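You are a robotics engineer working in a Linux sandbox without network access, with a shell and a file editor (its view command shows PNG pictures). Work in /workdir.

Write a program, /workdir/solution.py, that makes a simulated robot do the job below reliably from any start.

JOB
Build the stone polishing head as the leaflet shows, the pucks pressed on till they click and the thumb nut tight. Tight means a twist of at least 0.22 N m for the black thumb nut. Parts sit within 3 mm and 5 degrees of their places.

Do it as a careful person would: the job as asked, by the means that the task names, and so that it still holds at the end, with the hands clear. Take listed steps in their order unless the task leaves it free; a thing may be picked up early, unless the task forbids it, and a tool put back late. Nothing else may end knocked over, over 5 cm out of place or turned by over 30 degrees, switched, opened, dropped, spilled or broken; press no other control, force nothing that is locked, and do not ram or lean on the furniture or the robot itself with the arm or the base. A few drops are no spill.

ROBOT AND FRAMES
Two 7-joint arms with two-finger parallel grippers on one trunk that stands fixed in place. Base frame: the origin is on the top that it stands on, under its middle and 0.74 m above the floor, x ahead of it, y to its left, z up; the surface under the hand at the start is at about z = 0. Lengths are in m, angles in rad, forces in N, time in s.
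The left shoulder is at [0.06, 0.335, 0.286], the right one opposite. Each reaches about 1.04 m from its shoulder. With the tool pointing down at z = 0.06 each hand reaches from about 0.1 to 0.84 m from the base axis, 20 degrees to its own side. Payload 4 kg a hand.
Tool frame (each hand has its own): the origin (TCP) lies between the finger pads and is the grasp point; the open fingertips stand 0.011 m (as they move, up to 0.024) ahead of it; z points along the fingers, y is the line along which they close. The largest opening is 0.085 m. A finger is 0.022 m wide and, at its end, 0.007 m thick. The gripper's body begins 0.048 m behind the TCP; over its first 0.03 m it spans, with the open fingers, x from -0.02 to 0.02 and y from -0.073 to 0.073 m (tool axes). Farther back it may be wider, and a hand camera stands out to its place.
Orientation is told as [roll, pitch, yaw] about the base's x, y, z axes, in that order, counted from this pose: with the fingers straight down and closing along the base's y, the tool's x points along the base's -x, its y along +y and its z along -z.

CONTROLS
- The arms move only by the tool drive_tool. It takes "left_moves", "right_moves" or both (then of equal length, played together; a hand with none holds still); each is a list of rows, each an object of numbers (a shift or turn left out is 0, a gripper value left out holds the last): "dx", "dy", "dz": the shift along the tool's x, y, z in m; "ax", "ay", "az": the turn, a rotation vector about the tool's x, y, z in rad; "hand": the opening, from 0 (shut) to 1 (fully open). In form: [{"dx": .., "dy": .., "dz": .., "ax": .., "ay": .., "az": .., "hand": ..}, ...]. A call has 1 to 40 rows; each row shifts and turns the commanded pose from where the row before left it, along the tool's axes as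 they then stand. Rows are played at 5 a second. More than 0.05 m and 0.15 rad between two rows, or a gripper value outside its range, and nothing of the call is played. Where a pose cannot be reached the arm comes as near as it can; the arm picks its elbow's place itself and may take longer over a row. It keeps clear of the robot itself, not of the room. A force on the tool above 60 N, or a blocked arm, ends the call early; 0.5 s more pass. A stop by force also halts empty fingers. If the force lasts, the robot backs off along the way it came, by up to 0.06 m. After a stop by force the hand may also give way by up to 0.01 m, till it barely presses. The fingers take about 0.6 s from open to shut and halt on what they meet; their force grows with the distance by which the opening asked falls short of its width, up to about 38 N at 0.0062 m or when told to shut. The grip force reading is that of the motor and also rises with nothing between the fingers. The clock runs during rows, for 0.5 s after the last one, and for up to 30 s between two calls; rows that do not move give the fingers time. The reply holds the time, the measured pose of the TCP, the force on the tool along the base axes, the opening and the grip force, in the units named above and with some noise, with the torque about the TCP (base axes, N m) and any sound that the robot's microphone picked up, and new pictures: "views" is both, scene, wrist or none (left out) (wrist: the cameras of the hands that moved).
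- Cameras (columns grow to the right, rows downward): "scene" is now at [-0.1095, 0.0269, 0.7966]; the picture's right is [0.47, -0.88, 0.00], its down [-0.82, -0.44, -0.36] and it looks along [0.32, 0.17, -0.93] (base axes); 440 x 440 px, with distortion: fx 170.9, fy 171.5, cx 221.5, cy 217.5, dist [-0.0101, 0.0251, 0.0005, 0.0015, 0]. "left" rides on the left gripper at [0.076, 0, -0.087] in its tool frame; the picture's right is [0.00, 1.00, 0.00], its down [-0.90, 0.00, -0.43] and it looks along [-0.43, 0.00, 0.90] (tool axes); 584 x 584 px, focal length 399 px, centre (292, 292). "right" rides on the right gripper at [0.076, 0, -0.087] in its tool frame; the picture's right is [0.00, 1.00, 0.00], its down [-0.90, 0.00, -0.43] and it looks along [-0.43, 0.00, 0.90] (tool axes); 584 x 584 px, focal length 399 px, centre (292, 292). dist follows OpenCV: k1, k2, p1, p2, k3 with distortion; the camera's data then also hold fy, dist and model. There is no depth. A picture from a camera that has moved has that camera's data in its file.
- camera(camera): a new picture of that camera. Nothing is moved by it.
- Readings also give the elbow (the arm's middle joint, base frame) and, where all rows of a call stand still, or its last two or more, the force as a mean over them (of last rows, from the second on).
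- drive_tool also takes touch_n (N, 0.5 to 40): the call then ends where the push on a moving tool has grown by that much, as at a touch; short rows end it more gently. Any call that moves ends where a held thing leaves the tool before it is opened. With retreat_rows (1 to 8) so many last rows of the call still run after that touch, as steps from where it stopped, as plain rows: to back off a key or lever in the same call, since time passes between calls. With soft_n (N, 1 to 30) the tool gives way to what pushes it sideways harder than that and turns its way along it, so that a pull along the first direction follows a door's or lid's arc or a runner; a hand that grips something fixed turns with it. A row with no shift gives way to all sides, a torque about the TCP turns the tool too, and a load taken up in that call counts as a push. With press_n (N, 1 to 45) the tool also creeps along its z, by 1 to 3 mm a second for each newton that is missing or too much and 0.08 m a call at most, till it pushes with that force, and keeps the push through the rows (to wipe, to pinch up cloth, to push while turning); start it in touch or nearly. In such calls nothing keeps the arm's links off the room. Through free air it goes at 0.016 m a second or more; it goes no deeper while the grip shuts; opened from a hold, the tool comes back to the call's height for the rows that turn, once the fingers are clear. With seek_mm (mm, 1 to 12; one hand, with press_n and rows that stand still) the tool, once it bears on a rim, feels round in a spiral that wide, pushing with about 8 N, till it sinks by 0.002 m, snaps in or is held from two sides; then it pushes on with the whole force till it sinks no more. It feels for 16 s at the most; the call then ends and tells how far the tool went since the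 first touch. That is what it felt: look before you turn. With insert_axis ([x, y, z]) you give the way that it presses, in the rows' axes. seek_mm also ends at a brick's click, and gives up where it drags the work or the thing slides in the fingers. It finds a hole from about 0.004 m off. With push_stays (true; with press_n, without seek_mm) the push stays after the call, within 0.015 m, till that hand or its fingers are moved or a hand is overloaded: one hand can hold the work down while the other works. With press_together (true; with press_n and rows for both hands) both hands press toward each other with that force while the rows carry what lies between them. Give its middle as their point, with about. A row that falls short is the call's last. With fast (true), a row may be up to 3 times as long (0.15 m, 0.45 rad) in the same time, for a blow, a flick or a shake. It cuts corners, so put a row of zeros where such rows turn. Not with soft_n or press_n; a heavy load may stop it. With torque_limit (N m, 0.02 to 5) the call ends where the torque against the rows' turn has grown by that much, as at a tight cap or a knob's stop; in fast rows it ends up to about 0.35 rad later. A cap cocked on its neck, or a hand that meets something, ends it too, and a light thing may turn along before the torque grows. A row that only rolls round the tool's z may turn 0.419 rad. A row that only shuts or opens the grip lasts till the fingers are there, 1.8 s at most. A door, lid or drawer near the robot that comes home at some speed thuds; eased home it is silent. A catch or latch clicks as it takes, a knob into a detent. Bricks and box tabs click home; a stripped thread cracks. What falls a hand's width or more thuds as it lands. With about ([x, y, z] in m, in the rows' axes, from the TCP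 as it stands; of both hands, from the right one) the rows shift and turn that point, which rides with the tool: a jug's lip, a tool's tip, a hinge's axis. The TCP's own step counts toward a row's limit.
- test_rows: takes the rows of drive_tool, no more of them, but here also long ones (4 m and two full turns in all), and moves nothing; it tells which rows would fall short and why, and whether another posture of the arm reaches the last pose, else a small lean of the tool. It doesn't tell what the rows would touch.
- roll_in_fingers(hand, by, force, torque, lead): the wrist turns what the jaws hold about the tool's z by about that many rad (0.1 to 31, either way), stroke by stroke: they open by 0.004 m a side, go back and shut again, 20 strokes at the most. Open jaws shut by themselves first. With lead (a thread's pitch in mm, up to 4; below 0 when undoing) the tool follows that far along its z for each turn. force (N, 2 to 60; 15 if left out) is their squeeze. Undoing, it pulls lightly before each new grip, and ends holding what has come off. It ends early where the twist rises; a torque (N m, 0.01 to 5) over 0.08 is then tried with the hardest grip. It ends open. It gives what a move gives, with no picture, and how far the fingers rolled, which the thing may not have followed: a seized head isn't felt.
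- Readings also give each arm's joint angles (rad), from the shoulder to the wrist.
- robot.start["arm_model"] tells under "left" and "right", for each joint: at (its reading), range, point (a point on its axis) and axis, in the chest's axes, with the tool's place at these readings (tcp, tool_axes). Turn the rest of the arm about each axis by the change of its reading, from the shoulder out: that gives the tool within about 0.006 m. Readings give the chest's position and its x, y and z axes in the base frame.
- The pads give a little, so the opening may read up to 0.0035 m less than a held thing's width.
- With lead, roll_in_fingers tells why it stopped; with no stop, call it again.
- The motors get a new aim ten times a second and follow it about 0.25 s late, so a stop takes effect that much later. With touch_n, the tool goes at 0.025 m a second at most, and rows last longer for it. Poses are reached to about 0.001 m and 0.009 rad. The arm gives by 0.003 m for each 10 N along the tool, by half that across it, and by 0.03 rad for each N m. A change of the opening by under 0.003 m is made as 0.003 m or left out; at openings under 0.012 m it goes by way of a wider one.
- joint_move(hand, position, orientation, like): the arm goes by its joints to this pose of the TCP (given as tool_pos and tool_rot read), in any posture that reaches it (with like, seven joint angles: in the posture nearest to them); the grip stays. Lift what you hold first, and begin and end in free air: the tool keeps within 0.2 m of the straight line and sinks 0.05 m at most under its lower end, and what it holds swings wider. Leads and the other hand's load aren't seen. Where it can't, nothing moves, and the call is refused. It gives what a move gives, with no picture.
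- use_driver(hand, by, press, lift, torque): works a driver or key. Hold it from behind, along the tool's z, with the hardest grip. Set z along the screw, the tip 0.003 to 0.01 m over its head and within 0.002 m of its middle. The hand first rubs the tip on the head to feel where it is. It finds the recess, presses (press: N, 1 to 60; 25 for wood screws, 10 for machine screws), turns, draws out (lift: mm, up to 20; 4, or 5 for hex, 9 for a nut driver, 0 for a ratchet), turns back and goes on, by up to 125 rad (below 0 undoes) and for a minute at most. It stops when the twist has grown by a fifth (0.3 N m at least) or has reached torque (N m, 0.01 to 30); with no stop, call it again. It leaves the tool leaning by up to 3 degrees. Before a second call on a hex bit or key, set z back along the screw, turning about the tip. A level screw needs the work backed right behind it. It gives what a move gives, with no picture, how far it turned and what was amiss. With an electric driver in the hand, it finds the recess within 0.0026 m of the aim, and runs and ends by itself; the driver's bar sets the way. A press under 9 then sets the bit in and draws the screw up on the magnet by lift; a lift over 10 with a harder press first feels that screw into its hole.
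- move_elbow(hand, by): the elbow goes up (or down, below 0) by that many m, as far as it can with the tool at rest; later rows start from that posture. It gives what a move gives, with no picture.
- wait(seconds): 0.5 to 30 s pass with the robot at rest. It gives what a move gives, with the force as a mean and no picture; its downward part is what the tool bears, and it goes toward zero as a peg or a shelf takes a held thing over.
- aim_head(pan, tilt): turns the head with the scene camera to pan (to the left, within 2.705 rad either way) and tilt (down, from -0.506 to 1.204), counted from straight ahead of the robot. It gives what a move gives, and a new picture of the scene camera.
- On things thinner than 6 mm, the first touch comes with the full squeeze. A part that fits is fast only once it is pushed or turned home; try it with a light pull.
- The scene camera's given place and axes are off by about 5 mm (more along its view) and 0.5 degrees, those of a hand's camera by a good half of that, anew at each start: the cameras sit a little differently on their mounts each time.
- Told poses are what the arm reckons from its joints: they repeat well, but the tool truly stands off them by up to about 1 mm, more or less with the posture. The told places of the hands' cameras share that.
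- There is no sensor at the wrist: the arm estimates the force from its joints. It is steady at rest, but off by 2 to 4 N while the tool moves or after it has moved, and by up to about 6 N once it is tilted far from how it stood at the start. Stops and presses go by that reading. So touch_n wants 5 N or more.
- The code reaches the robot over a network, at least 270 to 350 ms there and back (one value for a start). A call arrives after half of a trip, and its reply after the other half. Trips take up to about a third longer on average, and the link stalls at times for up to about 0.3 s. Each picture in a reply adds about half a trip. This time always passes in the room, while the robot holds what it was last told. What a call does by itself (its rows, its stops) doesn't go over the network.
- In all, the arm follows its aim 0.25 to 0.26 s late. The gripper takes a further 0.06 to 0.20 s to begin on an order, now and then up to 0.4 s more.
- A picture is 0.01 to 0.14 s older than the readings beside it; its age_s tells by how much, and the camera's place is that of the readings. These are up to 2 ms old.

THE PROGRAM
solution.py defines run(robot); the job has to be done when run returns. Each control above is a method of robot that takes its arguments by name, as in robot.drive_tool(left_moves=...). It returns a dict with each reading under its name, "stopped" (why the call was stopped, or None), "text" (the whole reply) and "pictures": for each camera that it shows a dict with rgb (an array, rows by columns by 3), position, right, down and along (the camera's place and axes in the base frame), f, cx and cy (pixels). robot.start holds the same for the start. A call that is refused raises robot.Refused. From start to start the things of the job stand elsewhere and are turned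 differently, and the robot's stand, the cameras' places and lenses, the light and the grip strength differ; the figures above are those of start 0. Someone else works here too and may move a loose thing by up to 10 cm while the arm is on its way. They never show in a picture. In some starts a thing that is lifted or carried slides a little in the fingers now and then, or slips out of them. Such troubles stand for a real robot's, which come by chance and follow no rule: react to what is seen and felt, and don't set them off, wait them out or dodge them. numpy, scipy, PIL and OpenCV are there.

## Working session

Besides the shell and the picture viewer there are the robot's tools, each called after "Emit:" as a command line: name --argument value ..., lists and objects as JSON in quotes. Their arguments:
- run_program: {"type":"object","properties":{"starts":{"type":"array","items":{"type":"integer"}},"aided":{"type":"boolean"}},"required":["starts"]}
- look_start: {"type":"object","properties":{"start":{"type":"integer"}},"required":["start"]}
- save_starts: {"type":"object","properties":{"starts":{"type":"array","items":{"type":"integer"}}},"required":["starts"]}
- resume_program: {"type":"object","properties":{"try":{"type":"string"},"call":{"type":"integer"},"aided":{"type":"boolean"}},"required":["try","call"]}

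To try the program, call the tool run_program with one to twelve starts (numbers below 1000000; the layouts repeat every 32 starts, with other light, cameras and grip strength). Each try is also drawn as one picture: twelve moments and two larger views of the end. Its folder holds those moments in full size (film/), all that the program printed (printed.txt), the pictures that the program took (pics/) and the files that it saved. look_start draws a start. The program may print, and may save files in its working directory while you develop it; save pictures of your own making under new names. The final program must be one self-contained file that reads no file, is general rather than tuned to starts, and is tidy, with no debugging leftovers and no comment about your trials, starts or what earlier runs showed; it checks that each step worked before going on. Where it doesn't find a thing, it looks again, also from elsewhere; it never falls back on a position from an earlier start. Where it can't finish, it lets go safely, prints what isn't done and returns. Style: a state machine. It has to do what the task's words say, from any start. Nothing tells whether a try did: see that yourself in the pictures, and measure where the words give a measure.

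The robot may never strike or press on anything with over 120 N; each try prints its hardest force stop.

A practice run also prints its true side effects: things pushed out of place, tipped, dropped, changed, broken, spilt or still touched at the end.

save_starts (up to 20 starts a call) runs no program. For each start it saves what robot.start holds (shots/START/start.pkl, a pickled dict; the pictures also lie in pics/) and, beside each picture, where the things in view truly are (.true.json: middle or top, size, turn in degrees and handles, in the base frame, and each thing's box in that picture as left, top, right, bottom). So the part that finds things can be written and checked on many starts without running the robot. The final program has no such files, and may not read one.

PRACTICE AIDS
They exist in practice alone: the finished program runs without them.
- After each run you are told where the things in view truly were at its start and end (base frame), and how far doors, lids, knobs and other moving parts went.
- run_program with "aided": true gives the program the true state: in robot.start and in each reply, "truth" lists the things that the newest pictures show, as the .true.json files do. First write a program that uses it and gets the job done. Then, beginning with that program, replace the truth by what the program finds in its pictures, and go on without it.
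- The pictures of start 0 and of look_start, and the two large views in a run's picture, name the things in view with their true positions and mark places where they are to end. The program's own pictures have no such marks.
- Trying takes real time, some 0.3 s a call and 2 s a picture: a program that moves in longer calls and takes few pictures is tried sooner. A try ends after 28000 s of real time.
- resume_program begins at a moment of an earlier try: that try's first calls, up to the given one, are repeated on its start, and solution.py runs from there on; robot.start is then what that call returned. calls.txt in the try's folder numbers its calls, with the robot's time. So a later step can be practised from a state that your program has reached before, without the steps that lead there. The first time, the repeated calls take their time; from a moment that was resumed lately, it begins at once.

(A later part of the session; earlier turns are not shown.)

```bash
cd /workdir && cat src/a_model.py
```

```text
"""Builds the stone polishing head in the order of its leaflet.

Cushion rings and pucks go on the pegs of the drive disc, brush blocks in its
pockets, washer and thumb nut on its stud, and the splash ring round its rim.
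Things are found by colour and then located by fitting their edges in the hand
cameras' pictures.  The class Job at the end is the state machine.

Lengths are in m and angles in rad.  A place is a 4 x 4 matrix in the base
frame.  A hand pose is [x, y, z, heading, tilt]: heading is the direction of the
hand's camera side, and tilt leans the wrist to that side about the line along
which the fingers close, so that a part held with a tilt still stays level.
"""
import itertools
from collections import namedtuple

import cv2
import numpy as np
from scipy import ndimage
from scipy.spatial import ConvexHull
from scipy.spatial.transform import Rotation

MM = 0.001
TURN = 2 * np.pi


# ------------------------------------------------------------------ geometry

def wrap(angle, period=TURN):
    return (angle + period / 2) % period - period / 2


def direction(angle):
    return np.stack([np.cos(angle), np.sin(angle)], axis=-1)


def length(vectors):
    return np.linalg.norm(vectors, axis=-1)


def bearing(vectors):
    return np.arctan2(vectors[..., 1], vectors[..., 0])


def make_place(position, axes):
    place = np.eye(4)
    place[:3, :3], place[:3, 3] = axes, position
    return place


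def offset(step):
    """The place given by a shift (step[:3]) and a rotation vector (step[3:])."""
    return make_place(step[:3], Rotation.from_rotvec(step[3:]).as_matrix())


def level(x=0.0, y=0.0, z=0.0, yaw=0.0):
    return offset([x, y, z, 0.0, 0.0, yaw])


def apply(place, points):
    return points @ place[:3, :3].T + place[:3, 3]


def inverse(place):
    return np.linalg.inv(place)


def yaw_of(place):
    return bearing(place[:3, 0])


def circle(radius, z, count):
    return np.c_[np.reshape(radius, (-1, 1)) * direction(np.arange(count) * TURN / count), np.full(count, z)]


def lattice(*axes):
    return np.array(list(itertools.product(*axes)), float)


# -------------------------------------------------------------------- shapes

class Shape:
    """A thing in its own frame (origin in the middle of its foot), built from sizes in mm.

    It consists of points on its edges, solids that hide such points, and marks:
    points that show a known colour.
    """

    def __init__(self):
        self.points = np.zeros((0, 3))
        self.tangents = np.zeros((0, 3))
        self.solids = []
        self.marks = []

    def loop(self, points):
        tangents = np.roll(points, -1, axis=0) - np.roll(points, 1, axis=0)
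        return self._edge(points, tangents)

    def rim(self, radius, z):
        return self.loop(circle(radius, z, int(np.clip(3 * radius, 20, 140))))

    def line(self, start, end):
        span = np.subtract(end, start)
        count = max(2, int(length(span) / 2.5))
        shares = (np.arange(count) + 0.7) / (count + 0.4)
        return self._edge(start + np.outer(shares, span), np.tile(span, (count, 1)))

    def _edge(self, points, tangents):
        self.points = np.vstack([self.points, points * MM])
        self.tangents = np.vstack([self.tangents, tangents / length(tangents)[:, None]])
        return self

    def tube(self, inner, outer, bottom, top):
        self.solids.append((np.eye(4), True, np.array([inner or -9, bottom]) * MM, np.array([outer, top]) * MM))
        return self

    def block(self, low, high):
        self.solids.append((np.eye(4), False, np.array(low) * MM, np.array(high) * MM))
        return self

    def box_edges(self, low, high):
        for start, end in itertools.combinations(lattice(*zip(low, high)), 2):
            if np.count_nonzero(end - start) == 1:
                self.line(start, end)
        return self

    def mark(self, colour, *points):
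        self.marks.append((colour, np.vstack(points) * MM))
        return self

    def add(self, other, place):
        self.points = np.vstack([self.points, apply(place, other.points)])
        self.tangents = np.vstack([self.tangents, other.tangents @ place[:3, :3].T])
        self.solids += [(into @ inverse(place), *rest) for into, *rest in other.solids]
        return self

    def hides(self, points, eye):
        """Which of the points the solids hide from the eye (both in the shape's frame)."""
        rays = eye - points
        rays /= length(rays)[:, None]
        steps = np.r_[0.8, 1.5, np.arange(2.5, 62, 2.5)] * MM
        samples = points[:, None] + rays[:, None] * steps[:, None]
        hidden = np.zeros(len(points), bool)
        for into, is_round, low, high in self.solids:
            local = apply(into, samples)
            if is_round:
                local = np.stack([length(local[..., :2]), local[..., 2]], axis=-1)
            hidden |= ((local > low + 0.1 * MM) & (local < high - 0.1 * MM)).all(axis=-1).any(axis=1)
        return hidden

    def top(self, points):
        """How high the shape stands over these points of its ground plane."""
        top = np.zeros(points.shape[:-1])
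        for into, is_round, low, high in self.solids:
            local = points @ into[:2, :2].T + into[:2, 3]
            local = length(local)[..., None] if is_round else local
            inside = ((local >= low[:-1]) & (local <= high[:-1])).all(axis=-1)
            top = np.maximum(top, inside * (high[-1] - into[2, 3]))
        return top

    def corners(self):
        """For each solid, points whose hull encloses it."""
        for into, is_round, low, high in self.solids:
            if is_round:
                yield apply(inverse(into), np.vstack([circle(high[0], z, 24) for z in (low[1], high[1])]))
            else:
                yield apply(inverse(into), lattice(*zip(low, high)))


def ring_shape():
    shape = Shape().rim(22, 10).rim(22, 0).rim(8.6, 10).rim(8.6, 0).tube(8.6, 22, 0, 10)
    return shape.mark('red', circle(12, 10, 10), circle(19, 10, 16)).mark('wood', circle(27, 0, 24))


def puck_shape():
    shape = Shape().rim(24.3, 22).rim(25, 0).rim(25, 15.6).tube(0, 25, 0, 15.6).tube(8, 24.3, 15.6, 22)
    return shape.mark('green', circle(15, 22, 13), circle(21, 22, 19)).mark('wood', circle(30, 0, 24))


def brush_shape():
    base, tongue = ((-24, -14, 0), (24, 14, 14)), ((-51, -8, 0), (-24, 8, 5))
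    shape = Shape().box_edges(*base).box_edges(*tongue).block(*base).block(*tongue)
    shape.block((-23, -13, 14), (23, 13, 34))
    shape.mark('blue', lattice((-48, -42, -36, -30), (-5, 0, 5), (5,)),
               lattice((-18, -6, 6, 18), (-14, 14), (8,)), lattice((24,), (-8, 0, 8), (8,)))
    shape.mark('bristle', lattice((-18, -9, 0, 9, 18), (-9, 0, 9), (34,)))
    return shape.mark('wood', lattice((-20, -7, 7, 20), (-19, 19), (0,)), lattice((29,), (-10, 0, 10), (0,)),
                      lattice((-48, -39, -30), (-14, 14), (0,)), lattice((-57,), (-5, 5), (0,)))


def washer_shape():
    shape = Shape().rim(27.8, 8.8).rim(28, 0).rim(4.6, 9).tube(4.6, 27.8, 0, 8.8)
    return shape.mark('brass', circle(10, 9, 8), circle(24, 9, 20)).mark('wood', circle(33, 0, 24))


def nut_shape():
    lobes = 16 + np.cos(6 * np.arange(54) * TURN / 54)
    shape = Shape().loop(circle(lobes, 16, 54)).loop(circle(lobes, 0, 54)).rim(7.5, 16).rim(4.6, 16)
    shape.tube(0, 15, 0, 16).mark('dark', circle(12, 16, 18)).mark('brass', circle(6.1, 16, 10))
    return shape.mark('wood', circle(22, 0, 24))


def splash_shape():
    shape = Shape().rim(107, 28).rim(100.7, 28).rim(107, 0).rim(100.7, 0).tube(100.7, 107, 0, 28)
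    return shape.mark('brass', circle(104, 28, 60)).mark('wood', circle(116, 0, 30), circle(88, 0, 30))


PLATE = 18 * MM
PEGS = [level(yaw=k * TURN / 3) @ level(70 * MM, 0, PLATE) for k in range(3)]
POCKETS = [level(yaw=(k + 0.5) * TURN / 3) @ level(68 * MM, 0, PLATE) for k in range(3)]


def disc_shape():
    shape = Shape().rim(108, 7).rim(98.5, 18).rim(100, 16.5).tube(0, 108, 0, 7).tube(0, 100, 7, 16.5)
    shape.tube(0, 98.5, 16.5, 18).rim(3, 43).tube(0, 4, 18, 42)
    peg = Shape().rim(6, 20).rim(8, 18).rim(8, 0).tube(0, 8, 0, 18).tube(0, 6, 18, 20)
    pocket = Shape().block((24.6, -17.6, 0), (27.6, 17.6, 6)).line((24.6, -14, 0), (24.6, 14, 0))
    for side in (-1, 1):
        near, far = sorted((14.6 * side, 17.6 * side))
        pocket.block((-27.6, near, 0), (24.6, far, 4))
        pocket.line((-24, near, 0), (24, near, 0)).line((-24, far, 0), (24, far, 0))
    for peg_place, pocket_place in zip(PEGS, POCKETS):
        shape.add(peg, peg_place).add(pocket, pocket_place)
    shape.mark('steel', circle(35, 18, 12), circle(96, 18, 36), circle(105, 7, 24))
    return shape.mark('wood', circle(116, 0, 48))


def leaflet_top(points):
    """How high a leaflet on its stand is; x runs back from the middle of its front edge."""
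    depth, side = np.moveaxis(points, -1, 0)
    return ((depth > 0) & (depth < 0.195) & (abs(side) < 0.212)) * np.minimum(0.006 + 1.74 * depth, 0.268)


# radius: of the whole thing.  period: the turn after which it looks the same (0 if round).
# patch: colour, inner and outer radius and height of the patch by which it is spotted.
# width: between the fingers.  squeeze: the opening asked for to hold it (rubber must stay round).
# tips: how high over its foot the fingertips stay.
Kind = namedtuple('Kind', 'name shape radius period patch width squeeze tips')
DISC = Kind('drive disc', disc_shape(), 0.108, TURN / 3, ('steel', 0.0, 0.104, 0.014), None, None, None)
RING = Kind('cushion ring', ring_shape(), 0.022, 0, ('red', 0.009, 0.021, 0.007), 0.044, 0.041, 0.0018)
PUCK = Kind('puck', puck_shape(), 0.025, 0, ('green', 0.009, 0.024, 0.021), 0.050, 0.0, 0.003)
BRUSH = Kind('brush block', brush_shape(), 0.028, TURN, ('blue', 0.0, 0.007, 0.006), 0.028, 0.0, 0.007)
WASHER = Kind('washer', washer_shape(), 0.028, 0, ('brass', 0.006, 0.027, 0.007), 0.056, 0.0, 0.0018)
NUT = Kind('thumb nut', nut_shape(), 0.017, TURN / 6, ('dark', 0.008, 0.016, 0.012), 0.032, 0.0, 0.003)
SPLASH = Kind('splash ring', splash_shape(), 0.107, 0, ('brass', 0.100, 0.108, 0.022), 0.0063, 0.0, 0.014)
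SPLASH_WALL = 0.1039

# site: the part's place on the disc.  entry and stop: the heights of its foot where it meets
# its guide and where it comes to bear.
Step = namedtuple('Step', 'kind site entry stop')
STEPS = ([Step(RING, peg, 0.038, 0.018) for peg in PEGS]
         + [Step(PUCK, peg @ level(z=0.010), 0.038, 0.029) for peg in PEGS]
         + [Step(BRUSH, pocket, 0.024, 0.018) for pocket in POCKETS]
         + [Step(WASHER, level(z=0.023), 0.043, 0.023),
            Step(NUT, level(z=0.032), 0.043, 0.040),
            Step(SPLASH, level(z=0.007), 0.018, 0.007)])
THREAD_PITCH = 0.00125


# ---------------------------------------------------------------------- hand

FULL_OPENING = 0.085
FINGER_HALF_WIDTH = 0.011
CAMERA = make_place((0.076, 0, -0.087), np.transpose([(0, 1, 0), (-0.903, 0, -0.430), (-0.430, 0, 0.903)]))


def tip_reach(opening):
    """How far the fingertips stand ahead of the TCP."""
    return np.sqrt(0.0567 ** 2 - (opening / 2 - 0.0055) ** 2) - 0.032


def finger_pieces(opening):
    """The fingers, their links and the palm as tapered boxes (8 corners each) in the tool frame."""
    tip, pad = tip_reach(opening), opening / 2
    finger = np.vstack([lattice((-0.011, 0.011), (pad, pad + 0.007), (tip,)),
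                        lattice((-0.012, 0.012), (pad, pad + 0.013), (tip - 0.038,))])
    links = np.vstack([lattice((-0.02, 0.02), (pad + 0.002, pad + 0.032), (tip - 0.034,)),
                       lattice((-0.02, 0.02), (0.008, 0.075), (-0.06,))])
    palm = lattice((-0.02, 0.02), (-0.03, 0.03), (-0.048, -0.06))
    return [finger, finger * [1, -1, 1], links, links * [1, -1, 1], palm]


HAND_BODY = [lattice((-0.036, 0.036), (-0.04, 0.04), (-0.062, -0.33)),
             lattice((-0.022, 0.022), (-0.075, 0.075), (-0.06, -0.095)),
             lattice((0.036, 0.096), (-0.03, 0.03), (-0.082, -0.17)),
             lattice((-0.06, -0.036), (-0.03, 0.03), (-0.072, -0.118))]


def skin(corners, spacing):
    """Points spread over the faces of a tapered box."""
    cube = corners.reshape(2, 2, 2, 3)
    counts = [int(length(np.diff(cube, axis=axis)).max() / spacing) + 2 for axis in range(3)]
    shares = lattice(*[np.linspace(0, 1, count) for count in counts])
    shares = shares[(shares % 1 == 0).any(axis=1)]
    return np.einsum('na,nb,nc,abcd->nd', *np.stack([1 - shares.T, shares.T], axis=-1), cube)


def hand_points(opening):
    pieces = finger_pieces(opening) + HAND_BODY
    spacings = (0.008, 0.008, 0.02, 0.02) + (0.04,) * 5
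    return np.vstack([skin(piece, spacing) for piece, spacing in zip(pieces, spacings)])
```

```bash
cd /workdir && cat src/b_vision.py
```

```text
# -------------------------------------------------------------------- vision

def chroma(rgb):
    """Brightness, and red and blue against green on a log scale."""
    smooth = cv2.GaussianBlur(rgb.astype(np.float32), (0, 0), 1.0)
    log = np.log(smooth + 6)
    return smooth, np.stack([log[..., 0] - log[..., 1], log[..., 2] - log[..., 1]], axis=-1)


def wood_tone(pictures):
    """The chroma of the table top in one camera's pictures: the most orange of their common colours."""
    smooth, tones = chroma(np.vstack([picture['rgb'] for picture in pictures]))
    tones = tones[(smooth[..., 1] > 45) & (tones[..., 0] < 0.45) & (tones[..., 1] > -0.7)]
    orange = tones @ [0.5, -0.87]
    tone = tones[orange > np.percentile(orange, 80)].mean(axis=0)
    for _ in range(6):
        tone = tones[length(tones - tone) < 0.09].mean(axis=0)
    return tone


class View:
    """A picture with its camera.  `clear` tells the pixels that the own hand leaves free."""

    def __init__(self, picture, tone, mount=(0,) * 6):
        self.rgb = picture['rgb'].astype(np.float32)
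        left, _, right = np.linalg.svd(np.column_stack([picture[axis] for axis in ('right', 'down', 'along')]))
        self.told = make_place(picture['position'], left @ right)
        self.place = self.told @ offset(mount)
        self.focal = picture['f']
        self.centre = np.array([picture['cx'], picture['cy']]) - 0.5
        self.clear = np.zeros(self.rgb.shape[:2], bool)
        self.clear[3:-3, 3:-3] = True
        self.colours = self._classify(tone)

    def _classify(self, tone):
        smooth, tones = chroma(self.rgb)
        red, blue = np.moveaxis(tones - tone, -1, 0)
        orange = 0.5 * red - 0.87 * blue
        wood = (abs(0.87 * red + 0.5 * blue) < 0.08) & (orange > -0.14) & (orange < 0.2)
        light = smooth[..., 1] / (np.median(smooth[wood, 1]) if wood.any() else 110)
        glare = smooth[..., :2].min(axis=-1) > 235
        colours = {'wood': wood & ~glare, 'red': (red > 0.3) & (blue > -0.25),
                   'green': (red < -0.33) & (blue < 0.2), 'blue': (blue > 0.44) & (red < -0.24),
                   'brass': (blue < -0.26) & (red < 0.3) | glare}
        colours['steel'] = (orange < -0.17) & ~colours['green'] & ~colours['blue'] | glare
        colours['dark'] = colours['steel'] & (light < 0.65) | (light < 0.2)
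        colours['bristle'] = (orange < -0.08) & ~colours['green'] & ~colours['blue']
        return colours

    @property
    def eye(self):
        return self.place[:3, 3]

    def project(self, points, place=None):
        place = self.place if place is None else place
        local = (points - place[:3, 3]) @ place[:3, :3]
        flat = np.clip(local[..., :2] / np.maximum(local[..., 2:], 1e-3), -4, 4)
        return flat * self.focal + self.centre

    def read(self, layer, pixels):
        """The values of a layer at the pixels; those outside read as its border."""
        index = np.clip(np.rint(pixels), 0, np.array(layer.shape[::-1]) - 1).astype(int)
        return layer[index[..., 1], index[..., 0]]

    def shows(self, colour, points):
        return self.read(self.colours[colour] & self.clear, self.project(points))

    def without(self, place, hulls, margin):
        """A copy of `clear` without the hulls of these sets of points, grown by a margin in pixels."""
        covered = np.zeros(self.clear.shape, np.uint8)
        for points in hulls:
            pixels = np.rint(self.project(apply(place, points))).astype(np.int32)
            cv2.fillConvexPoly(covered, cv2.convexHull(pixels), 1)
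        return self.clear & ~cv2.dilate(covered, np.ones((2 * margin + 1,) * 2, np.uint8)).astype(bool)

    def cover(self, centres, radius):
        """Takes balls round these points, such as an arm's links, out of `clear`."""
        covered = np.zeros(self.clear.shape, np.uint8)
        depths = (centres - self.eye) @ self.place[:3, 2]
        for centre, depth in zip(centres[depths > 0.04], depths[depths > 0.04]):
            size = self.focal * radius * length(centre - self.eye) / depth ** 2
            if length(centre - self.eye) < 2.2 * depth:
                cv2.circle(covered, np.rint(self.project(centre)).astype(int).tolist(), int(size), 1, -1)
        self.clear &= covered == 0

    def edge_strength(self, pixels, normals, reach):
        """The colour gradient across each edge point, at steps of half a pixel within the reach."""
        steps = np.arange(-2 * reach - 4, 2 * reach + 5) / 2
        across = pixels[:, None] + normals[:, None] * steps[:, None]
        along = normals[:, None, ::-1] * [1, -1]
        profile = sum(cv2.remap(self.rgb, (across + k * along).astype(np.float32), None, cv2.INTER_LINEAR,
                                borderMode=cv2.BORDER_REPLICATE) for k in (-1.2, 0, 1.2)) / 3
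        profile = 2 * profile - 1.3 * profile.mean(axis=-1, keepdims=True)  # Hue counts more than shade.
        return 2 * length(ndimage.gaussian_filter1d(profile, 1.2, axis=1, order=1))[:, 4:-4]


def match(view, shape, place, span, step, yaws=(0.0,), skip=()):
    """Shifts and turns a shape till its marks best show their colours.  Gives (score, place)."""
    shifts = np.arange(-round(span / step), round(span / step) + 1) * step
    shifts = lattice(shifts, shifts, (0,))
    best = (0.0, place)
    for yaw in yaws:
        turned = place @ level(yaw=yaw)
        eye = apply(inverse(turned), view.eye)
        shares = []
        for colour, points in shape.marks:
            points = points[~shape.hides(points, eye)]
            if colour not in skip:
                pixels = view.project(apply(turned, points) + shifts[:, None])
                seen = view.read(view.clear, pixels)
                hits = (view.read(view.colours[colour], pixels) & seen).sum(axis=1)
                shares.append(hits / np.maximum(seen.sum(axis=1), 0.65 * len(points) + 1e-6))
        scores = np.prod(shares, axis=0)
        if scores.max() > best[0]:
            top = shifts[scores.argmax()]
            plateau = (scores > 0.97 * scores.max()) & (length(shifts - top) < 4 * step)
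            best = (scores.max(), level(*shifts[plateau].mean(axis=0)) @ turned)
    return best


def candidates(view, kind, floor):
    """Points where a patch of the kind's colour and size lies at that floor's height."""
    colour, inner, outer, height = kind.patch
    cell = 0.002 if outer < 0.05 else 0.004
    ticks = np.arange(-0.5, 0.5, cell)
    middle = view.eye + view.place[:3, 2] * view.eye[2] / max(-view.place[2, 2], 0.7)
    ground = np.stack(np.broadcast_arrays(middle[0] + ticks[:, None], middle[1] + ticks, floor + height), axis=-1)
    patch = view.shows(colour, ground).astype(np.float32)
    side = np.arange(-int(outer / cell) - 10, int(outer / cell) + 11) * cell
    radius = np.hypot(side[:, None], side)
    inside = (radius >= inner) & (radius <= outer)
    beyond = (radius > outer + 5 * cell) & (radius < outer + 10 * cell)
    response = cv2.filter2D(patch, -1, inside / inside.sum() - beyond / beyond.sum(), borderType=cv2.BORDER_CONSTANT)
    peaks = (response > 0.3) & (response == ndimage.maximum_filter(response, 15))
    return ground[peaks][np.argsort(-response[peaks])][:, :2]


Sighting = namedtuple('Sighting', 'kind place score')


def spot(view, kind, floor=0.0, near=None):
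    """The things of a kind that a picture shows standing on the table, or on a floor above it."""
    found, tried = [], []
    for point in candidates(view, kind, floor):
        if len(tried) == 14 or any(length(point - other) < 0.025 for other in tried):
            continue
        if near is not None and length(point - near[0]) > near[1]:
            continue
        tried.append(point)
        place, skip = level(*point, floor), ('wood',) if floor else ()
        if kind is BRUSH:
            _, place = match(view, kind.shape, place, 0.045, 0.005, np.arange(24) * TURN / 24, skip)
        yaws = np.arange(-3, 4) * 0.05 if kind is BRUSH else (0.0,)
        score, place = match(view, kind.shape, place, 0.01, 0.0015, yaws, skip)
        if score > 0.4:
            found.append(Sighting(kind, place, score))
    found.sort(key=lambda sighting: -sighting.score)
    return [a for i, a in enumerate(found)
            if all(length(a.place[:2, 3] - b.place[:2, 3]) > 1.2 * kind.radius for b in found[:i])]


class Edges:
    """The points on a shape's edges that a view can see."""

    def __init__(self, view, shape, place, clear=None):
        clear = view.clear if clear is None else clear
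        keep = view.read(clear, view.project(apply(place, shape.points)))
        keep[keep] = ~shape.hides(shape.points[keep], apply(inverse(place), view.eye))
        self.view, self.points, self.tangents = view, shape.points[keep], shape.tangents[keep]

    def linearise(self, project, count):
        """Pixels, normals and the motion across the edge per unit of each of the parameters."""
        pixels = project(self.points, np.zeros(count))
        along = project(self.points + self.tangents * 1e-4, np.zeros(count)) - pixels
        normals = along[:, ::-1] * [1, -1] / np.maximum(length(along), 1e-9)[:, None]
        motion = [((project(self.points, step) - pixels) * normals).sum(axis=1) for step in np.eye(count) * 1e-5]
        return pixels, normals, np.transpose(motion) / 1e-5

    def misses(self, pixels, normals, reach):
        """How far the picture's edge lies from each point, and how much that counts."""
        strength = self.view.edge_strength(pixels, normals, reach)
        peak = strength.argmax(axis=1)
        inner = np.clip(peak, 1, 4 * reach - 1)
        before, top, after = (strength[np.arange(len(peak)), inner + k] for k in (-1, 0, 1))
        miss = (inner + 0.5 * (before - after) / np.minimum(before - 2 * top + after, -1e-6)) / 2 - reach
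        sure = (peak == inner) * np.clip((top - 2.5) / 6, 0, 1)
        return np.where(sure > 0, miss, 0), sure


def robust_step(motion, miss, sure, prior, sigma):
    """The least-squares step that removes the misses, with a pull of the parameters back by `prior`."""
    free = sigma > 0
    step = np.zeros(len(sigma))
    for scale in (2.0, 1.0, 0.6, 0.6):
        weights = 0.2 * sure / (1 + ((miss - motion @ step) / scale) ** 2)
        weighted = motion[:, free].T * weights
        step[free] = np.linalg.solve(weighted @ motion[:, free] + np.diag(sigma[free] ** -2.0),
                                     weighted @ miss - prior[free] / sigma[free] ** 2)
    return step


Fit = namedtuple('Fit', 'place share')


def fit(view, shape, place, span, sigma, clear=None):
    """Lays a shape's edges on the picture's.  Gives the place and the share of edge points that agree.

    span and sigma hold, for the three shifts and three turns in the shape's frame, how far
    to search and how far the place may be off (0: not at all).
    """
    span, sigma, moved = np.array(span, float), np.array(sigma, float), np.zeros(6)
    edges = Edges(view, shape, place, clear)
    if len(edges.points) < 12:
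        return Fit(place, 0.0)

    def project(points, step):
        return view.project(apply(place @ offset(moved + step), points))

    for _ in range(2):
        pixels, normals, motion = edges.linearise(project, 6)
        travel = np.percentile(abs(motion), 90, axis=0) * span
        most = 15 if np.count_nonzero(span) < 3 else 8
        counts = np.minimum(np.ceil(travel), most).astype(int)
        steps = lattice(*[np.linspace(-s, s, 2 * n + 1) for s, n in zip(span, counts)])
        shifts = steps @ motion.T
        reach = int(abs(shifts).max()) + 2
        strength = view.edge_strength(pixels, normals, reach)
        strength = strength / (strength + 12)
        strength = ndimage.gaussian_filter1d(strength, max(1.0, travel.max() / most), axis=1)
        scores = strength[np.arange(len(pixels)), np.rint(2 * (shifts + reach)).astype(int)].sum(axis=1)
        moved += steps[scores.argmax()]
        span = span * 1.5 / np.maximum(counts, 1.5)
    edges = Edges(view, shape, place @ offset(moved), clear)
    if len(edges.points) < 12:
        return Fit(place, 0.0)
    for reach in (3, 2, 2, 2):
        pixels, normals, motion = edges.linearise(project, 6)
        miss, sure = edges.misses(pixels, normals, reach)
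        moved += robust_step(motion, miss, sure, moved, sigma)
    return Fit(place @ offset(moved), np.mean((sure > 0.15) & (abs(miss) < 1.0)))


def best_turn(view, shape, place, period, clear=None):
    """The place, turned about its z so that the shape's edges meet the strongest edges of the picture."""
    def strength(turned):
        edges = Edges(view, shape, turned, clear)
        if len(edges.points) < 12:
            return 0.0
        pixels, normals, _ = edges.linearise(lambda points, _: view.project(apply(turned, points)), 1)
        peaks = view.edge_strength(pixels, normals, 2).max(axis=1)
        return np.mean(peaks / (peaks + 12))

    return max((place @ level(yaw=yaw) for yaw in np.arange(-30, 30) * period / 60), key=strength)


def calibrate(views, shape, places, disc, disc_sigma):
    """Finds how the camera sits on its mount from several views of the disc.

    places holds where each view by itself puts the disc.  Gives the mount's error, the disc's
    place and the share of edge points that agree.
    """
    sigma = np.r_[0.003, 0.003, 0.005, 0.006, 0.006, 0.006, disc_sigma]
    edges = [Edges(view, shape, place) for view, place in zip(views, places)]
    state = np.zeros(12)
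    for round_ in range(7):
        rows = []
        for edge, place in zip(edges, places):
            def project(points, step, view=edge.view):
                total = state + step
                return view.project(apply(disc @ offset(total[6:]), points), view.told @ offset(total[:6]))

            pixels, normals, motion = edge.linearise(project, 12)
            if round_ < 3:
                miss = ((edge.view.project(apply(place, edge.points)) - pixels) * normals).sum(axis=1)
                rows.append((motion, miss, np.ones(len(miss))))
            else:
                rows.append((motion, *edge.misses(pixels, normals, 2)))
        motion, miss, sure = (np.concatenate(column) for column in zip(*rows))
        state += robust_step(motion, miss, sure, state, sigma)
    return state[:6], disc @ offset(state[6:]), np.mean((sure > 0.15) & (abs(miss) < 1.0))
```

```bash
cd /workdir && cat src/c_arm.py src/d_table.py
```

```text
# ---------------------------------------------------------------------- arms

UPPER_ARM, FOREARM, HAND_LENGTH, LINK_RADIUS = 0.4208, 0.3143, 0.3095, 0.05
ROW_SHIFT, ROW_TURN = 0.045, 0.14
FINGERS_DOWN = np.diag([-1.0, 1.0, -1.0])
GIVE = np.array([0.00015, 0.00015, 0.0003])  # m per N along the tool's axes


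class Setback(Exception):
    """A step did not work; the state machine recovers from it."""


def tool_axes(poses):
    heading, tilt = np.moveaxis(np.asarray(poses, float)[..., 3:], -1, 0)
    cos, sin = np.cos(heading), np.sin(heading)
    x = np.stack([cos * np.cos(tilt), sin * np.cos(tilt), -np.sin(tilt)], axis=-1)
    y = np.stack([sin, -cos, np.zeros_like(heading)], axis=-1)
    return np.stack([x, y, np.cross(x, y)], axis=-1)


def pose_place(pose):
    return make_place(pose[:3], tool_axes(pose))


def place_pose(place):
    return np.r_[place[:3, 3], wrap(bearing(place[:3, 1]) + TURN / 4), np.arctan2(-place[2, 0], -place[2, 2])]


def raised(poses, height):
    return poses + np.array([0, 0, height, 0, 0])


def difference(start, end):
    """The shift and the rotation vector, in the axes of start, that lead to end."""
    step = inverse(start) @ end
    return np.r_[step[:3, 3], Rotation.from_matrix(step[:3, :3]).as_rotvec()]


def excess(value, limit):
    return np.maximum(value - limit, 0)


def corner_angle(side, other_side, opposite):
    return np.arccos(np.clip((side ** 2 + other_side ** 2 - opposite ** 2) / (2 * side * other_side), -1, 1))


class Body:
    """The link to the robot, with its newest readings."""

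    def __init__(self, robot):
        self.robot, self.readings = robot, dict(robot.start)
        self.arms = [Arm(self, 'left'), Arm(self, 'right')]

    def call(self, control, **arguments):
        try:
            reply = getattr(self.robot, control)(**arguments)
        except self.robot.Refused as refusal:
            raise Setback(f'{control} was refused: {refusal}') from refusal
        self.readings.update(reply)
        return reply


class Arm:
    """One arm with its hand and camera.  `aim` is the place that its tool was last told."""

    def __init__(self, body, name):
        self.body, self.name, self.side = body, name, 1 if name == 'left' else -1
        joints = body.readings['arm_model'][name]['point']
        self.shoulder = np.add(body.readings['chest position'], [*joints[0][:2], joints[1][2]])
        self.aim = self.place
        self.tone = None
        self.mount = np.zeros(6)
        self.calibrated = False

    def reading(self, name):
        return self.body.readings[f'{self.name}_{name}']

    @property
    def place(self):
        axes = Rotation.from_euler('xyz', self.reading('tool_rot')).as_matrix() @ FINGERS_DOWN
        return make_place(self.reading('tool_pos'), axes)

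    @property
    def opening(self):
        return self.reading('grip_width')

    @property
    def wrist(self):
        return apply(self.place, np.array([0, 0, -HAND_LENGTH]))

    # What poses would be like.

    def posture(self, poses):
        """The joint angles (n x 7) that give these poses with the elbow straight up, and the wrists."""
        axes = tool_axes(poses)
        wrists = poses[:, :3] - HAND_LENGTH * axes[..., 2] - self.shoulder
        span, azimuth = length(wrists), bearing(wrists)
        lean = np.arccos(wrists[:, 2] / span) - corner_angle(UPPER_ARM, span, FOREARM)
        bend = np.pi - corner_angle(UPPER_ARM, FOREARM, span)
        rest = Rotation.from_euler('ZY', np.c_[azimuth, lean + bend]).inv().as_matrix() @ axes
        joints = np.c_[-azimuth, lean, 0 * lean, bend, bearing(rest[:, :2, 2]), np.arccos(rest[:, 2, 2].clip(-1, 1)),
                       np.arctan2(-rest[:, 2, 1], rest[:, 2, 0])]
        joints[:, ::2] *= self.side
        return joints, wrists

    def strain(self, poses):
        """How awkward the poses are for the joints; infinite where they are out of reach."""
        joints, wrists = self.posture(poses)
        swing, _, _, _, roll, pitch, twist = abs(joints.T)
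        span = length(wrists)
        possible = ((span > 0.252) & (span < 0.726) & (length(wrists[:, :2]) > 0.17)
                    & (swing < 2.4) & (roll < 1.4) & (pitch < 1.98) & (twist < 2.7))
        strain = (0.06 * twist ** 2 + 2 * excess(twist, 2.2) + 2 * excess(0.4, pitch) + excess(roll, 0.6)
                  + 20 * excess(span, 0.69))
        return np.where(possible, strain, np.inf)

    def costs(self, poses, points, relief):
        """Strain plus the risk that the links, or these points of the tool frame, touch something."""
        flat = poses.reshape(-1, 5)
        costs = self.strain(flat)
        reached = flat[np.isfinite(costs)]
        if len(reached):
            joints, wrists = self.posture(reached)
            azimuth, lean = bearing(wrists), joints[:, 1]
            elbows = UPPER_ARM * np.c_[direction(azimuth) * np.sin(lean)[:, None], np.cos(lean)]
            across = np.c_[direction(azimuth + TURN / 4), 0 * lean]
            links = [self.shoulder + elbows + share * (wrists - elbows) + side * LINK_RADIUS * across
                     for share in np.linspace(0, 1, 8) for side in (-1, 0, 1)]
            links = np.stack(links, axis=1) - [0, 0, LINK_RADIUS]
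            swung = self.shoulder + np.stack([elbows + side * 0.13 * across for side in (-1, 1)], axis=1)
            hands = reached[:, None, :3] + points @ tool_axes(reached).transpose(0, 2, 1)
            costs[np.isfinite(costs)] += (relief.risk(np.hstack([hands, links]))
                                          + relief.overhang(np.hstack([hands[:, ::5], links, swung])))
        return costs.reshape(poses.shape[:-1])

    def around(self, azimuth, radius, height, twist=0.0, tilt=0.0):
        """The pose whose wrist lies in that direction from the shoulder, that far out and that high."""
        pose = np.r_[self.shoulder[:2] + radius * direction(azimuth), height, azimuth - twist, tilt]
        pose[:3] += HAND_LENGTH * tool_axes(pose)[:, 2]
        return pose

    # Moves.

    def rows(self, places, pace=ROW_SHIFT, spin=ROW_TURN):
        """Rows that lead from the aim through these places."""
        rows, start = [], self.aim
        for end in places:
            step = difference(start, end)
            count = int(max(length(step[:3]) / pace, length(step[3:]) / spin)) + 1
            stations = [start @ offset(step * k / count) for k in range(count + 1)]
            rows += [dict(zip(('dx', 'dy', 'dz', 'ax', 'ay', 'az'), difference(*pair).tolist()))
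                     for pair in zip(stations, stations[1:])]
            start = end
        return rows

    def play(self, rows, **options):
        return self.body.call('drive_tool', **{f'{self.name}_moves': rows}, **options)

    def can_follow(self, poses):
        """Whether the robot itself finds that the arm gets through these poses."""
        places = [pose_place(pose) for pose in poses]
        places = places[::-int(np.ceil(len(places) / 30))][::-1]
        reply = self.body.call('test_rows', **{f'{self.name}_moves': self.rows(places, 1.0, 1.0)})
        return 'fall short' not in reply['text']

    def move(self, *places, pace=ROW_SHIFT, opening=None):
        """Moves through free air and comes to rest."""
        rows = self.rows(places, pace) + [{}]
        if opening is not None:
            rows[0]['hand'] = min(opening / FULL_OPENING, 1.0)
        reply = self.play(rows)
        self.aim = places[-1]
        miss = difference(self.aim, self.place)
        if reply['stopped'] or length(miss[:3]) > 0.003 or length(miss[3:]) > 0.03:
            self.aim = self.place
        if reply['stopped'] or 'out of reach' in reply['text']:
            raise Setback(reply['stopped'] or f'the {self.name} arm fell short')

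    def follow(self, legs):
        """Moves along a route, and keeps the elbow from swinging out."""
        for leg in legs:
            self.move(*[pose_place(pose) for pose in leg])
            across = direction(bearing(self.wrist - self.shoulder) + TURN / 4)
            if abs((self.reading('elbow') - self.shoulder)[:2] @ across) > 0.05:
                self.body.call('move_elbow', hand=self.name, by=0.2)

    def jump(self, pose):
        """Goes by the joints to a pose high over the table, with the elbow straight up."""
        orientation = Rotation.from_matrix(tool_axes(pose) @ FINGERS_DOWN).as_euler('xyz')
        try:
            self.body.call('joint_move', hand=self.name, position=pose[:3].tolist(), orientation=orientation.tolist(),
                           like=self.posture(pose[None])[0][0].tolist())
        finally:
            self.aim = self.place

    def feel(self, shift, force, pace=0.004):
        """Shifts the tool along a line till the push on it has grown by that force.  Gives the reply."""
        start, end = self.aim, level(*shift) @ self.aim
        reply = self.play(self.rows([end], max(pace, length(shift) / 36)) + [{}], touch_n=force)
        self.aim = end
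        if reply['stopped']:
            share = (self.place[:3, 3] - start[:3, 3]) @ shift / length(shift) ** 2
            self.aim = level(*share * np.array(shift)) @ start if "row's line" in reply['stopped'] else self.place
        return reply

    def lower(self, depth, force=8.0, pace=0.004):
        return self.feel(np.array([0, 0, -depth]), force, pace)

    def press(self, force):
        """From a touch, pushes straight down with about that force and eases off.  Tells if it clicked."""
        axes, start = self.aim[:3, :3], self.aim
        pushed = level(*axes @ (GIVE * (axes.T @ [0, 0, -force]))) @ start
        reply = self.play(self.rows([pushed], 0.0012) + [{}, {}])
        self.aim = self.place if reply['stopped'] else pushed
        self.play(self.rows([level(0, 0, self.place[2, 3] - start[2, 3]) @ start]) + [{}])
        self.aim = level(0, 0, self.place[2, 3] - start[2, 3]) @ start
        return 'snap' in reply['text'] or 'click' in reply['text']

    def grip(self, opening):
        self.play([{'hand': min(opening / FULL_OPENING, 1.0)}])

    # Pictures.

    def picture(self):
        """A picture of the hand's camera, taken at rest, with the readings that belong to it."""
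        return self.play([{}], views='wrist')['pictures'][self.name], dict(self.body.readings)

    def view(self, picture, readings):
        """The view of a picture, without the pixels that the robot itself may cover."""
        view = View(picture, self.tone, self.mount)
        tool = view.told @ inverse(CAMERA)
        view.clear = view.without(tool, finger_pieces(readings[f'{self.name}_grip_width']), 4 if self.calibrated else 16)
        for arm in self.body.arms:
            axes = Rotation.from_euler('xyz', readings[f'{arm.name}_tool_rot']).as_matrix() @ FINGERS_DOWN
            tip = np.array(readings[f'{arm.name}_tool_pos'])
            chain = [arm.shoulder * [1, 1, 0.12], arm.shoulder, readings[f'{arm.name}_elbow'],
                     tip - HAND_LENGTH * axes[:, 2], tip]
            for start, end in list(zip(chain, chain[1:]))[:2 if arm is self else 4]:
                view.cover(np.linspace(start, end, 14), LINK_RADIUS)
        return view

    def look(self):
        return self.view(*self.picture())


# --------------------------------------------------------------------- table

CELL = 0.0025
GROUND = np.stack(np.broadcast_arrays(np.arange(-0.35, 1.15, CELL)[:, None], np.arange(-1.1, 1.25, CELL), 0.0), axis=-1)
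TRUNK = Shape().tube(0, 50, 0, 90).add(Shape().tube(0, 30, 0, 900), level(-0.015))
ARM_FOOT = Shape().tube(0, 56, 0, 400)


def cells(points):
    """The index into the maps of the cells under these points."""
    index = np.rint((points[..., :2] - GROUND[0, 0, :2]) / CELL).astype(np.int32)
    return index[..., 0].clip(0, GROUND.shape[0] - 1), index[..., 1].clip(0, GROUND.shape[1] - 1)


def window(centre, radius):
    low, high = cells(centre[:2] - radius), cells(centre[:2] + radius)
    return slice(low[0], high[0] + 1), slice(low[1], high[1] + 1)


def grown(layer, count):
    return cv2.dilate(layer, cv2.getStructuringElement(cv2.MORPH_ELLIPSE, (2 * count + 1,) * 2))


class Relief:
    """How high things stand on the table, and where the table ends."""

    def __init__(self, heights, unexplained, outline):
        self.heights, self.outline = heights, outline
        self.solid = grown(heights, 1)
        self.near = [grown(np.maximum(heights, 0.022 * unexplained, dtype=np.float32), 1),
                     grown(heights, 3), grown(heights, 6)]

    def risk(self, points):
        """For each set of points: infinite if one is inside a thing, else the more the nearer they come."""
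        index, height = cells(points), points[..., 2]
        risk = sum(weight * (height < layer[index]).any(axis=-1) for weight, layer in zip((0.4, 0.7, 0.2), self.near))
        return np.where((height < self.solid[index]).any(axis=-1), np.inf, risk)

    def overhang(self, points):
        """For each set of points, the risk of reaching past the table's edge, where a wall may stand."""
        beyond = (points[..., :2] @ self.outline[:, :2].T + self.outline[:, 2]).max(axis=(-2, -1))
        return np.minimum(60 * excess(beyond, -0.025), 6 + beyond)


Thing = namedtuple('Thing', 'kind place worth')


class Table:
    """What the cameras have shown of the table and of the things on it."""

    def __init__(self, arms):
        self.arms = arms
        self.seen = np.zeros(GROUND.shape[:2], bool)
        self.wood = np.zeros(GROUND.shape[:2], bool)
        self.doubt = np.ones(GROUND.shape[:2], np.float32)
        self.outline = np.array([[0.0, 0.0, -1.0]])
        self.leaflets = []
        self.things = []
        self.disc = None
        self.head = disc_shape()

    def inside(self, points, margin=0.0):
        return (points[..., :2] @ self.outline[:, :2].T + self.outline[:, 2]).max(axis=-1) < -margin

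    def map_wood(self, view):
        pixels = view.project(GROUND)
        seen = view.read(view.clear, pixels) & (length(GROUND - view.eye) < 2.3 * view.eye[2])
        wood = view.read(ndimage.binary_opening(view.colours['wood'], iterations=2), pixels) & seen
        self.seen |= seen
        self.wood |= wood
        near = length(GROUND - view.eye) < 0.65
        self.doubt *= np.where(seen & near, np.where(wood, 0.03, 0.4), np.where(wood, 0.3, 1))

    def map_furniture(self):
        """Finds the table's outline and the leaflets that stand on it."""
        labels, count = ndimage.label(ndimage.binary_opening(self.wood, iterations=4))
        large = np.flatnonzero(np.bincount(labels.ravel())[1:] * CELL ** 2 > 0.03) + 1
        if not len(large):
            raise Setback('the table is not in view')
        top = np.isin(labels, large)
        hull = cv2.convexHull(GROUND[top & ~ndimage.binary_erosion(top)][:, :2].astype(np.float32))
        self.outline = ConvexHull(cv2.approxPolyDP(hull, 0.006, True)[:, 0]).equations
        rim = GROUND[(top & ~ndimage.binary_erosion(top) & self.inside(GROUND, 0.03))][::5, :2]
        self.leaflets = []
        for _ in range(2):
            if not len(rim):
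                break
            score, best = self._leaflet_match(np.c_[rim, np.zeros(len(rim))], lattice((0,), (0,), np.arange(90) * TURN / 90))
            for size in (0.004, 0.0015):
                ticks = np.arange(-5, 6) * size
                score, best = self._leaflet_match(best + lattice(ticks, ticks, (0,)), lattice((0,), (0,), 2.5 * ticks))
            if score > 1.05:
                self.leaflets.append(level(*best[:2], 0, best[2]))
                rim = rim[length(rim - apply(self.leaflets[-1], np.array([0.1, 0, 0]))[:2]) > 0.4]

    def _leaflet_match(self, starts, turns):
        """The best of the places (x, y, yaw) for a straight foot with wood before and beside it."""
        along = np.linspace(-0.204, 0.204, 18)
        front, back = lattice((-0.005, -0.012), along), lattice((0.004, 0.04, 0.08), along)
        beside = np.array([(x, side * (0.215 + x)) for x in (0.005, 0.015, 0.03) for side in (-1, 1)])
        best = (-np.inf, None)
        for turn in turns:
            places = starts + turn
            axes = level(yaw=places[0, 2])[:2, :2]
            front_at, back_at, beside_at = (cells(places[:, None, :2] + points @ axes.T) for points in (front, back, beside))
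            scores = (self.wood[front_at].sum(axis=1) / np.maximum(self.seen[front_at].sum(axis=1), 20)
                      + 0.5 * self.wood[beside_at].mean(axis=1) - 3 * self.wood[back_at].mean(axis=1)
                      - excess(0.5, self.seen[back_at].mean(axis=1)))
            if scores.max() > best[0]:
                best = (scores.max(), places[scores.argmax()])
        return best

    def note(self, view, kinds):
        """Brings the list of things up to date with a view."""
        for thing in list(self.things):
            pixels = view.project(apply(thing.place, thing.kind.shape.marks[0][1]))
            if view.read(view.clear & view.colours['wood'], pixels).mean() > 0.7 and thing.kind is not SPLASH:
                self.lose(thing)
        for kind in kinds:
            for sighting in spot(view, kind):
                if self._is_free(sighting.place[:3, 3]):
                    self._enter(view, sighting)

    def _is_free(self, point):
        on_disc = self.disc is not None and length(point[:2] - self.disc[:2, 3]) < DISC.radius
        on_leaflet = any(leaflet_top(apply(inverse(place), point)[:2]) for place in self.leaflets)
        return self.inside(point) and not on_disc and not on_leaflet

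    def _enter(self, view, sighting):
        kind, place = sighting.kind, sighting.place
        if kind in (DISC, NUT):
            place = best_turn(view, kind.shape, place, kind.period)
        turn = 0.1 * bool(kind.period)
        found = fit(view, kind.shape, place, (0.004, 0.004, 0, 0, 0, turn), (0.005, 0.005, 0, 0, 0, turn))
        if found.share < 0.3:
            return
        thing = Thing(kind, found.place, sighting.score * found.share / length(place[:3, 3] - view.eye))
        rivals = [other for other in self.things
                  if length(other.place[:2, 3] - place[:2, 3]) < 0.8 * (kind.radius + other.kind.radius)]
        if all(thing.worth > 0.8 * other.worth for other in rivals):
            self.things = [other for other in self.things if all(other is not rival for rival in rivals)] + [thing]

    def remove(self, thing):
        self.things = [other for other in self.things if other is not thing]

    def lose(self, thing):
        self.remove(thing)
        self.suspect(thing.place[:3, 3])

    def suspect(self, point):
        """Makes the surroundings of a point the next to be searched."""
        self.doubt += 20 * np.exp(-(length(GROUND[..., :2] - point[:2]) / 0.11) ** 2)

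    def all_of(self, kind):
        return sorted((thing for thing in self.things if thing.kind is kind), key=lambda thing: -thing.worth)

    def heights(self, without=None):
        standing = [(TRUNK.top, level(), 0.08)] + [(ARM_FOOT.top, level(*arm.shoulder[:2]), 0.08) for arm in self.arms]
        standing += [(leaflet_top, place, 0.3) for place in self.leaflets]
        standing += [(thing.kind.shape.top, thing.place, 0.12) for thing in self.things if thing is not without]
        if self.disc is not None:
            standing.append((self.head.top, self.disc, 0.12))
        heights = np.zeros(GROUND.shape[:2], np.float32)
        for top, place, radius in standing:
            part = window(place[:3, 3], radius)
            heights[part] = np.maximum(heights[part], top(apply(inverse(place), GROUND[part])[..., :2]))
        return heights

    def unexplained(self):
        """The cells that were never seen bare and that no known thing accounts for."""
        return grown((self.wood | (self.heights() > 0)).astype(np.uint8), 4) == 0

    def relief(self, without=None):
        return Relief(self.heights(without), grown(self.unexplained().astype(np.uint8), 4), self.outline)
```

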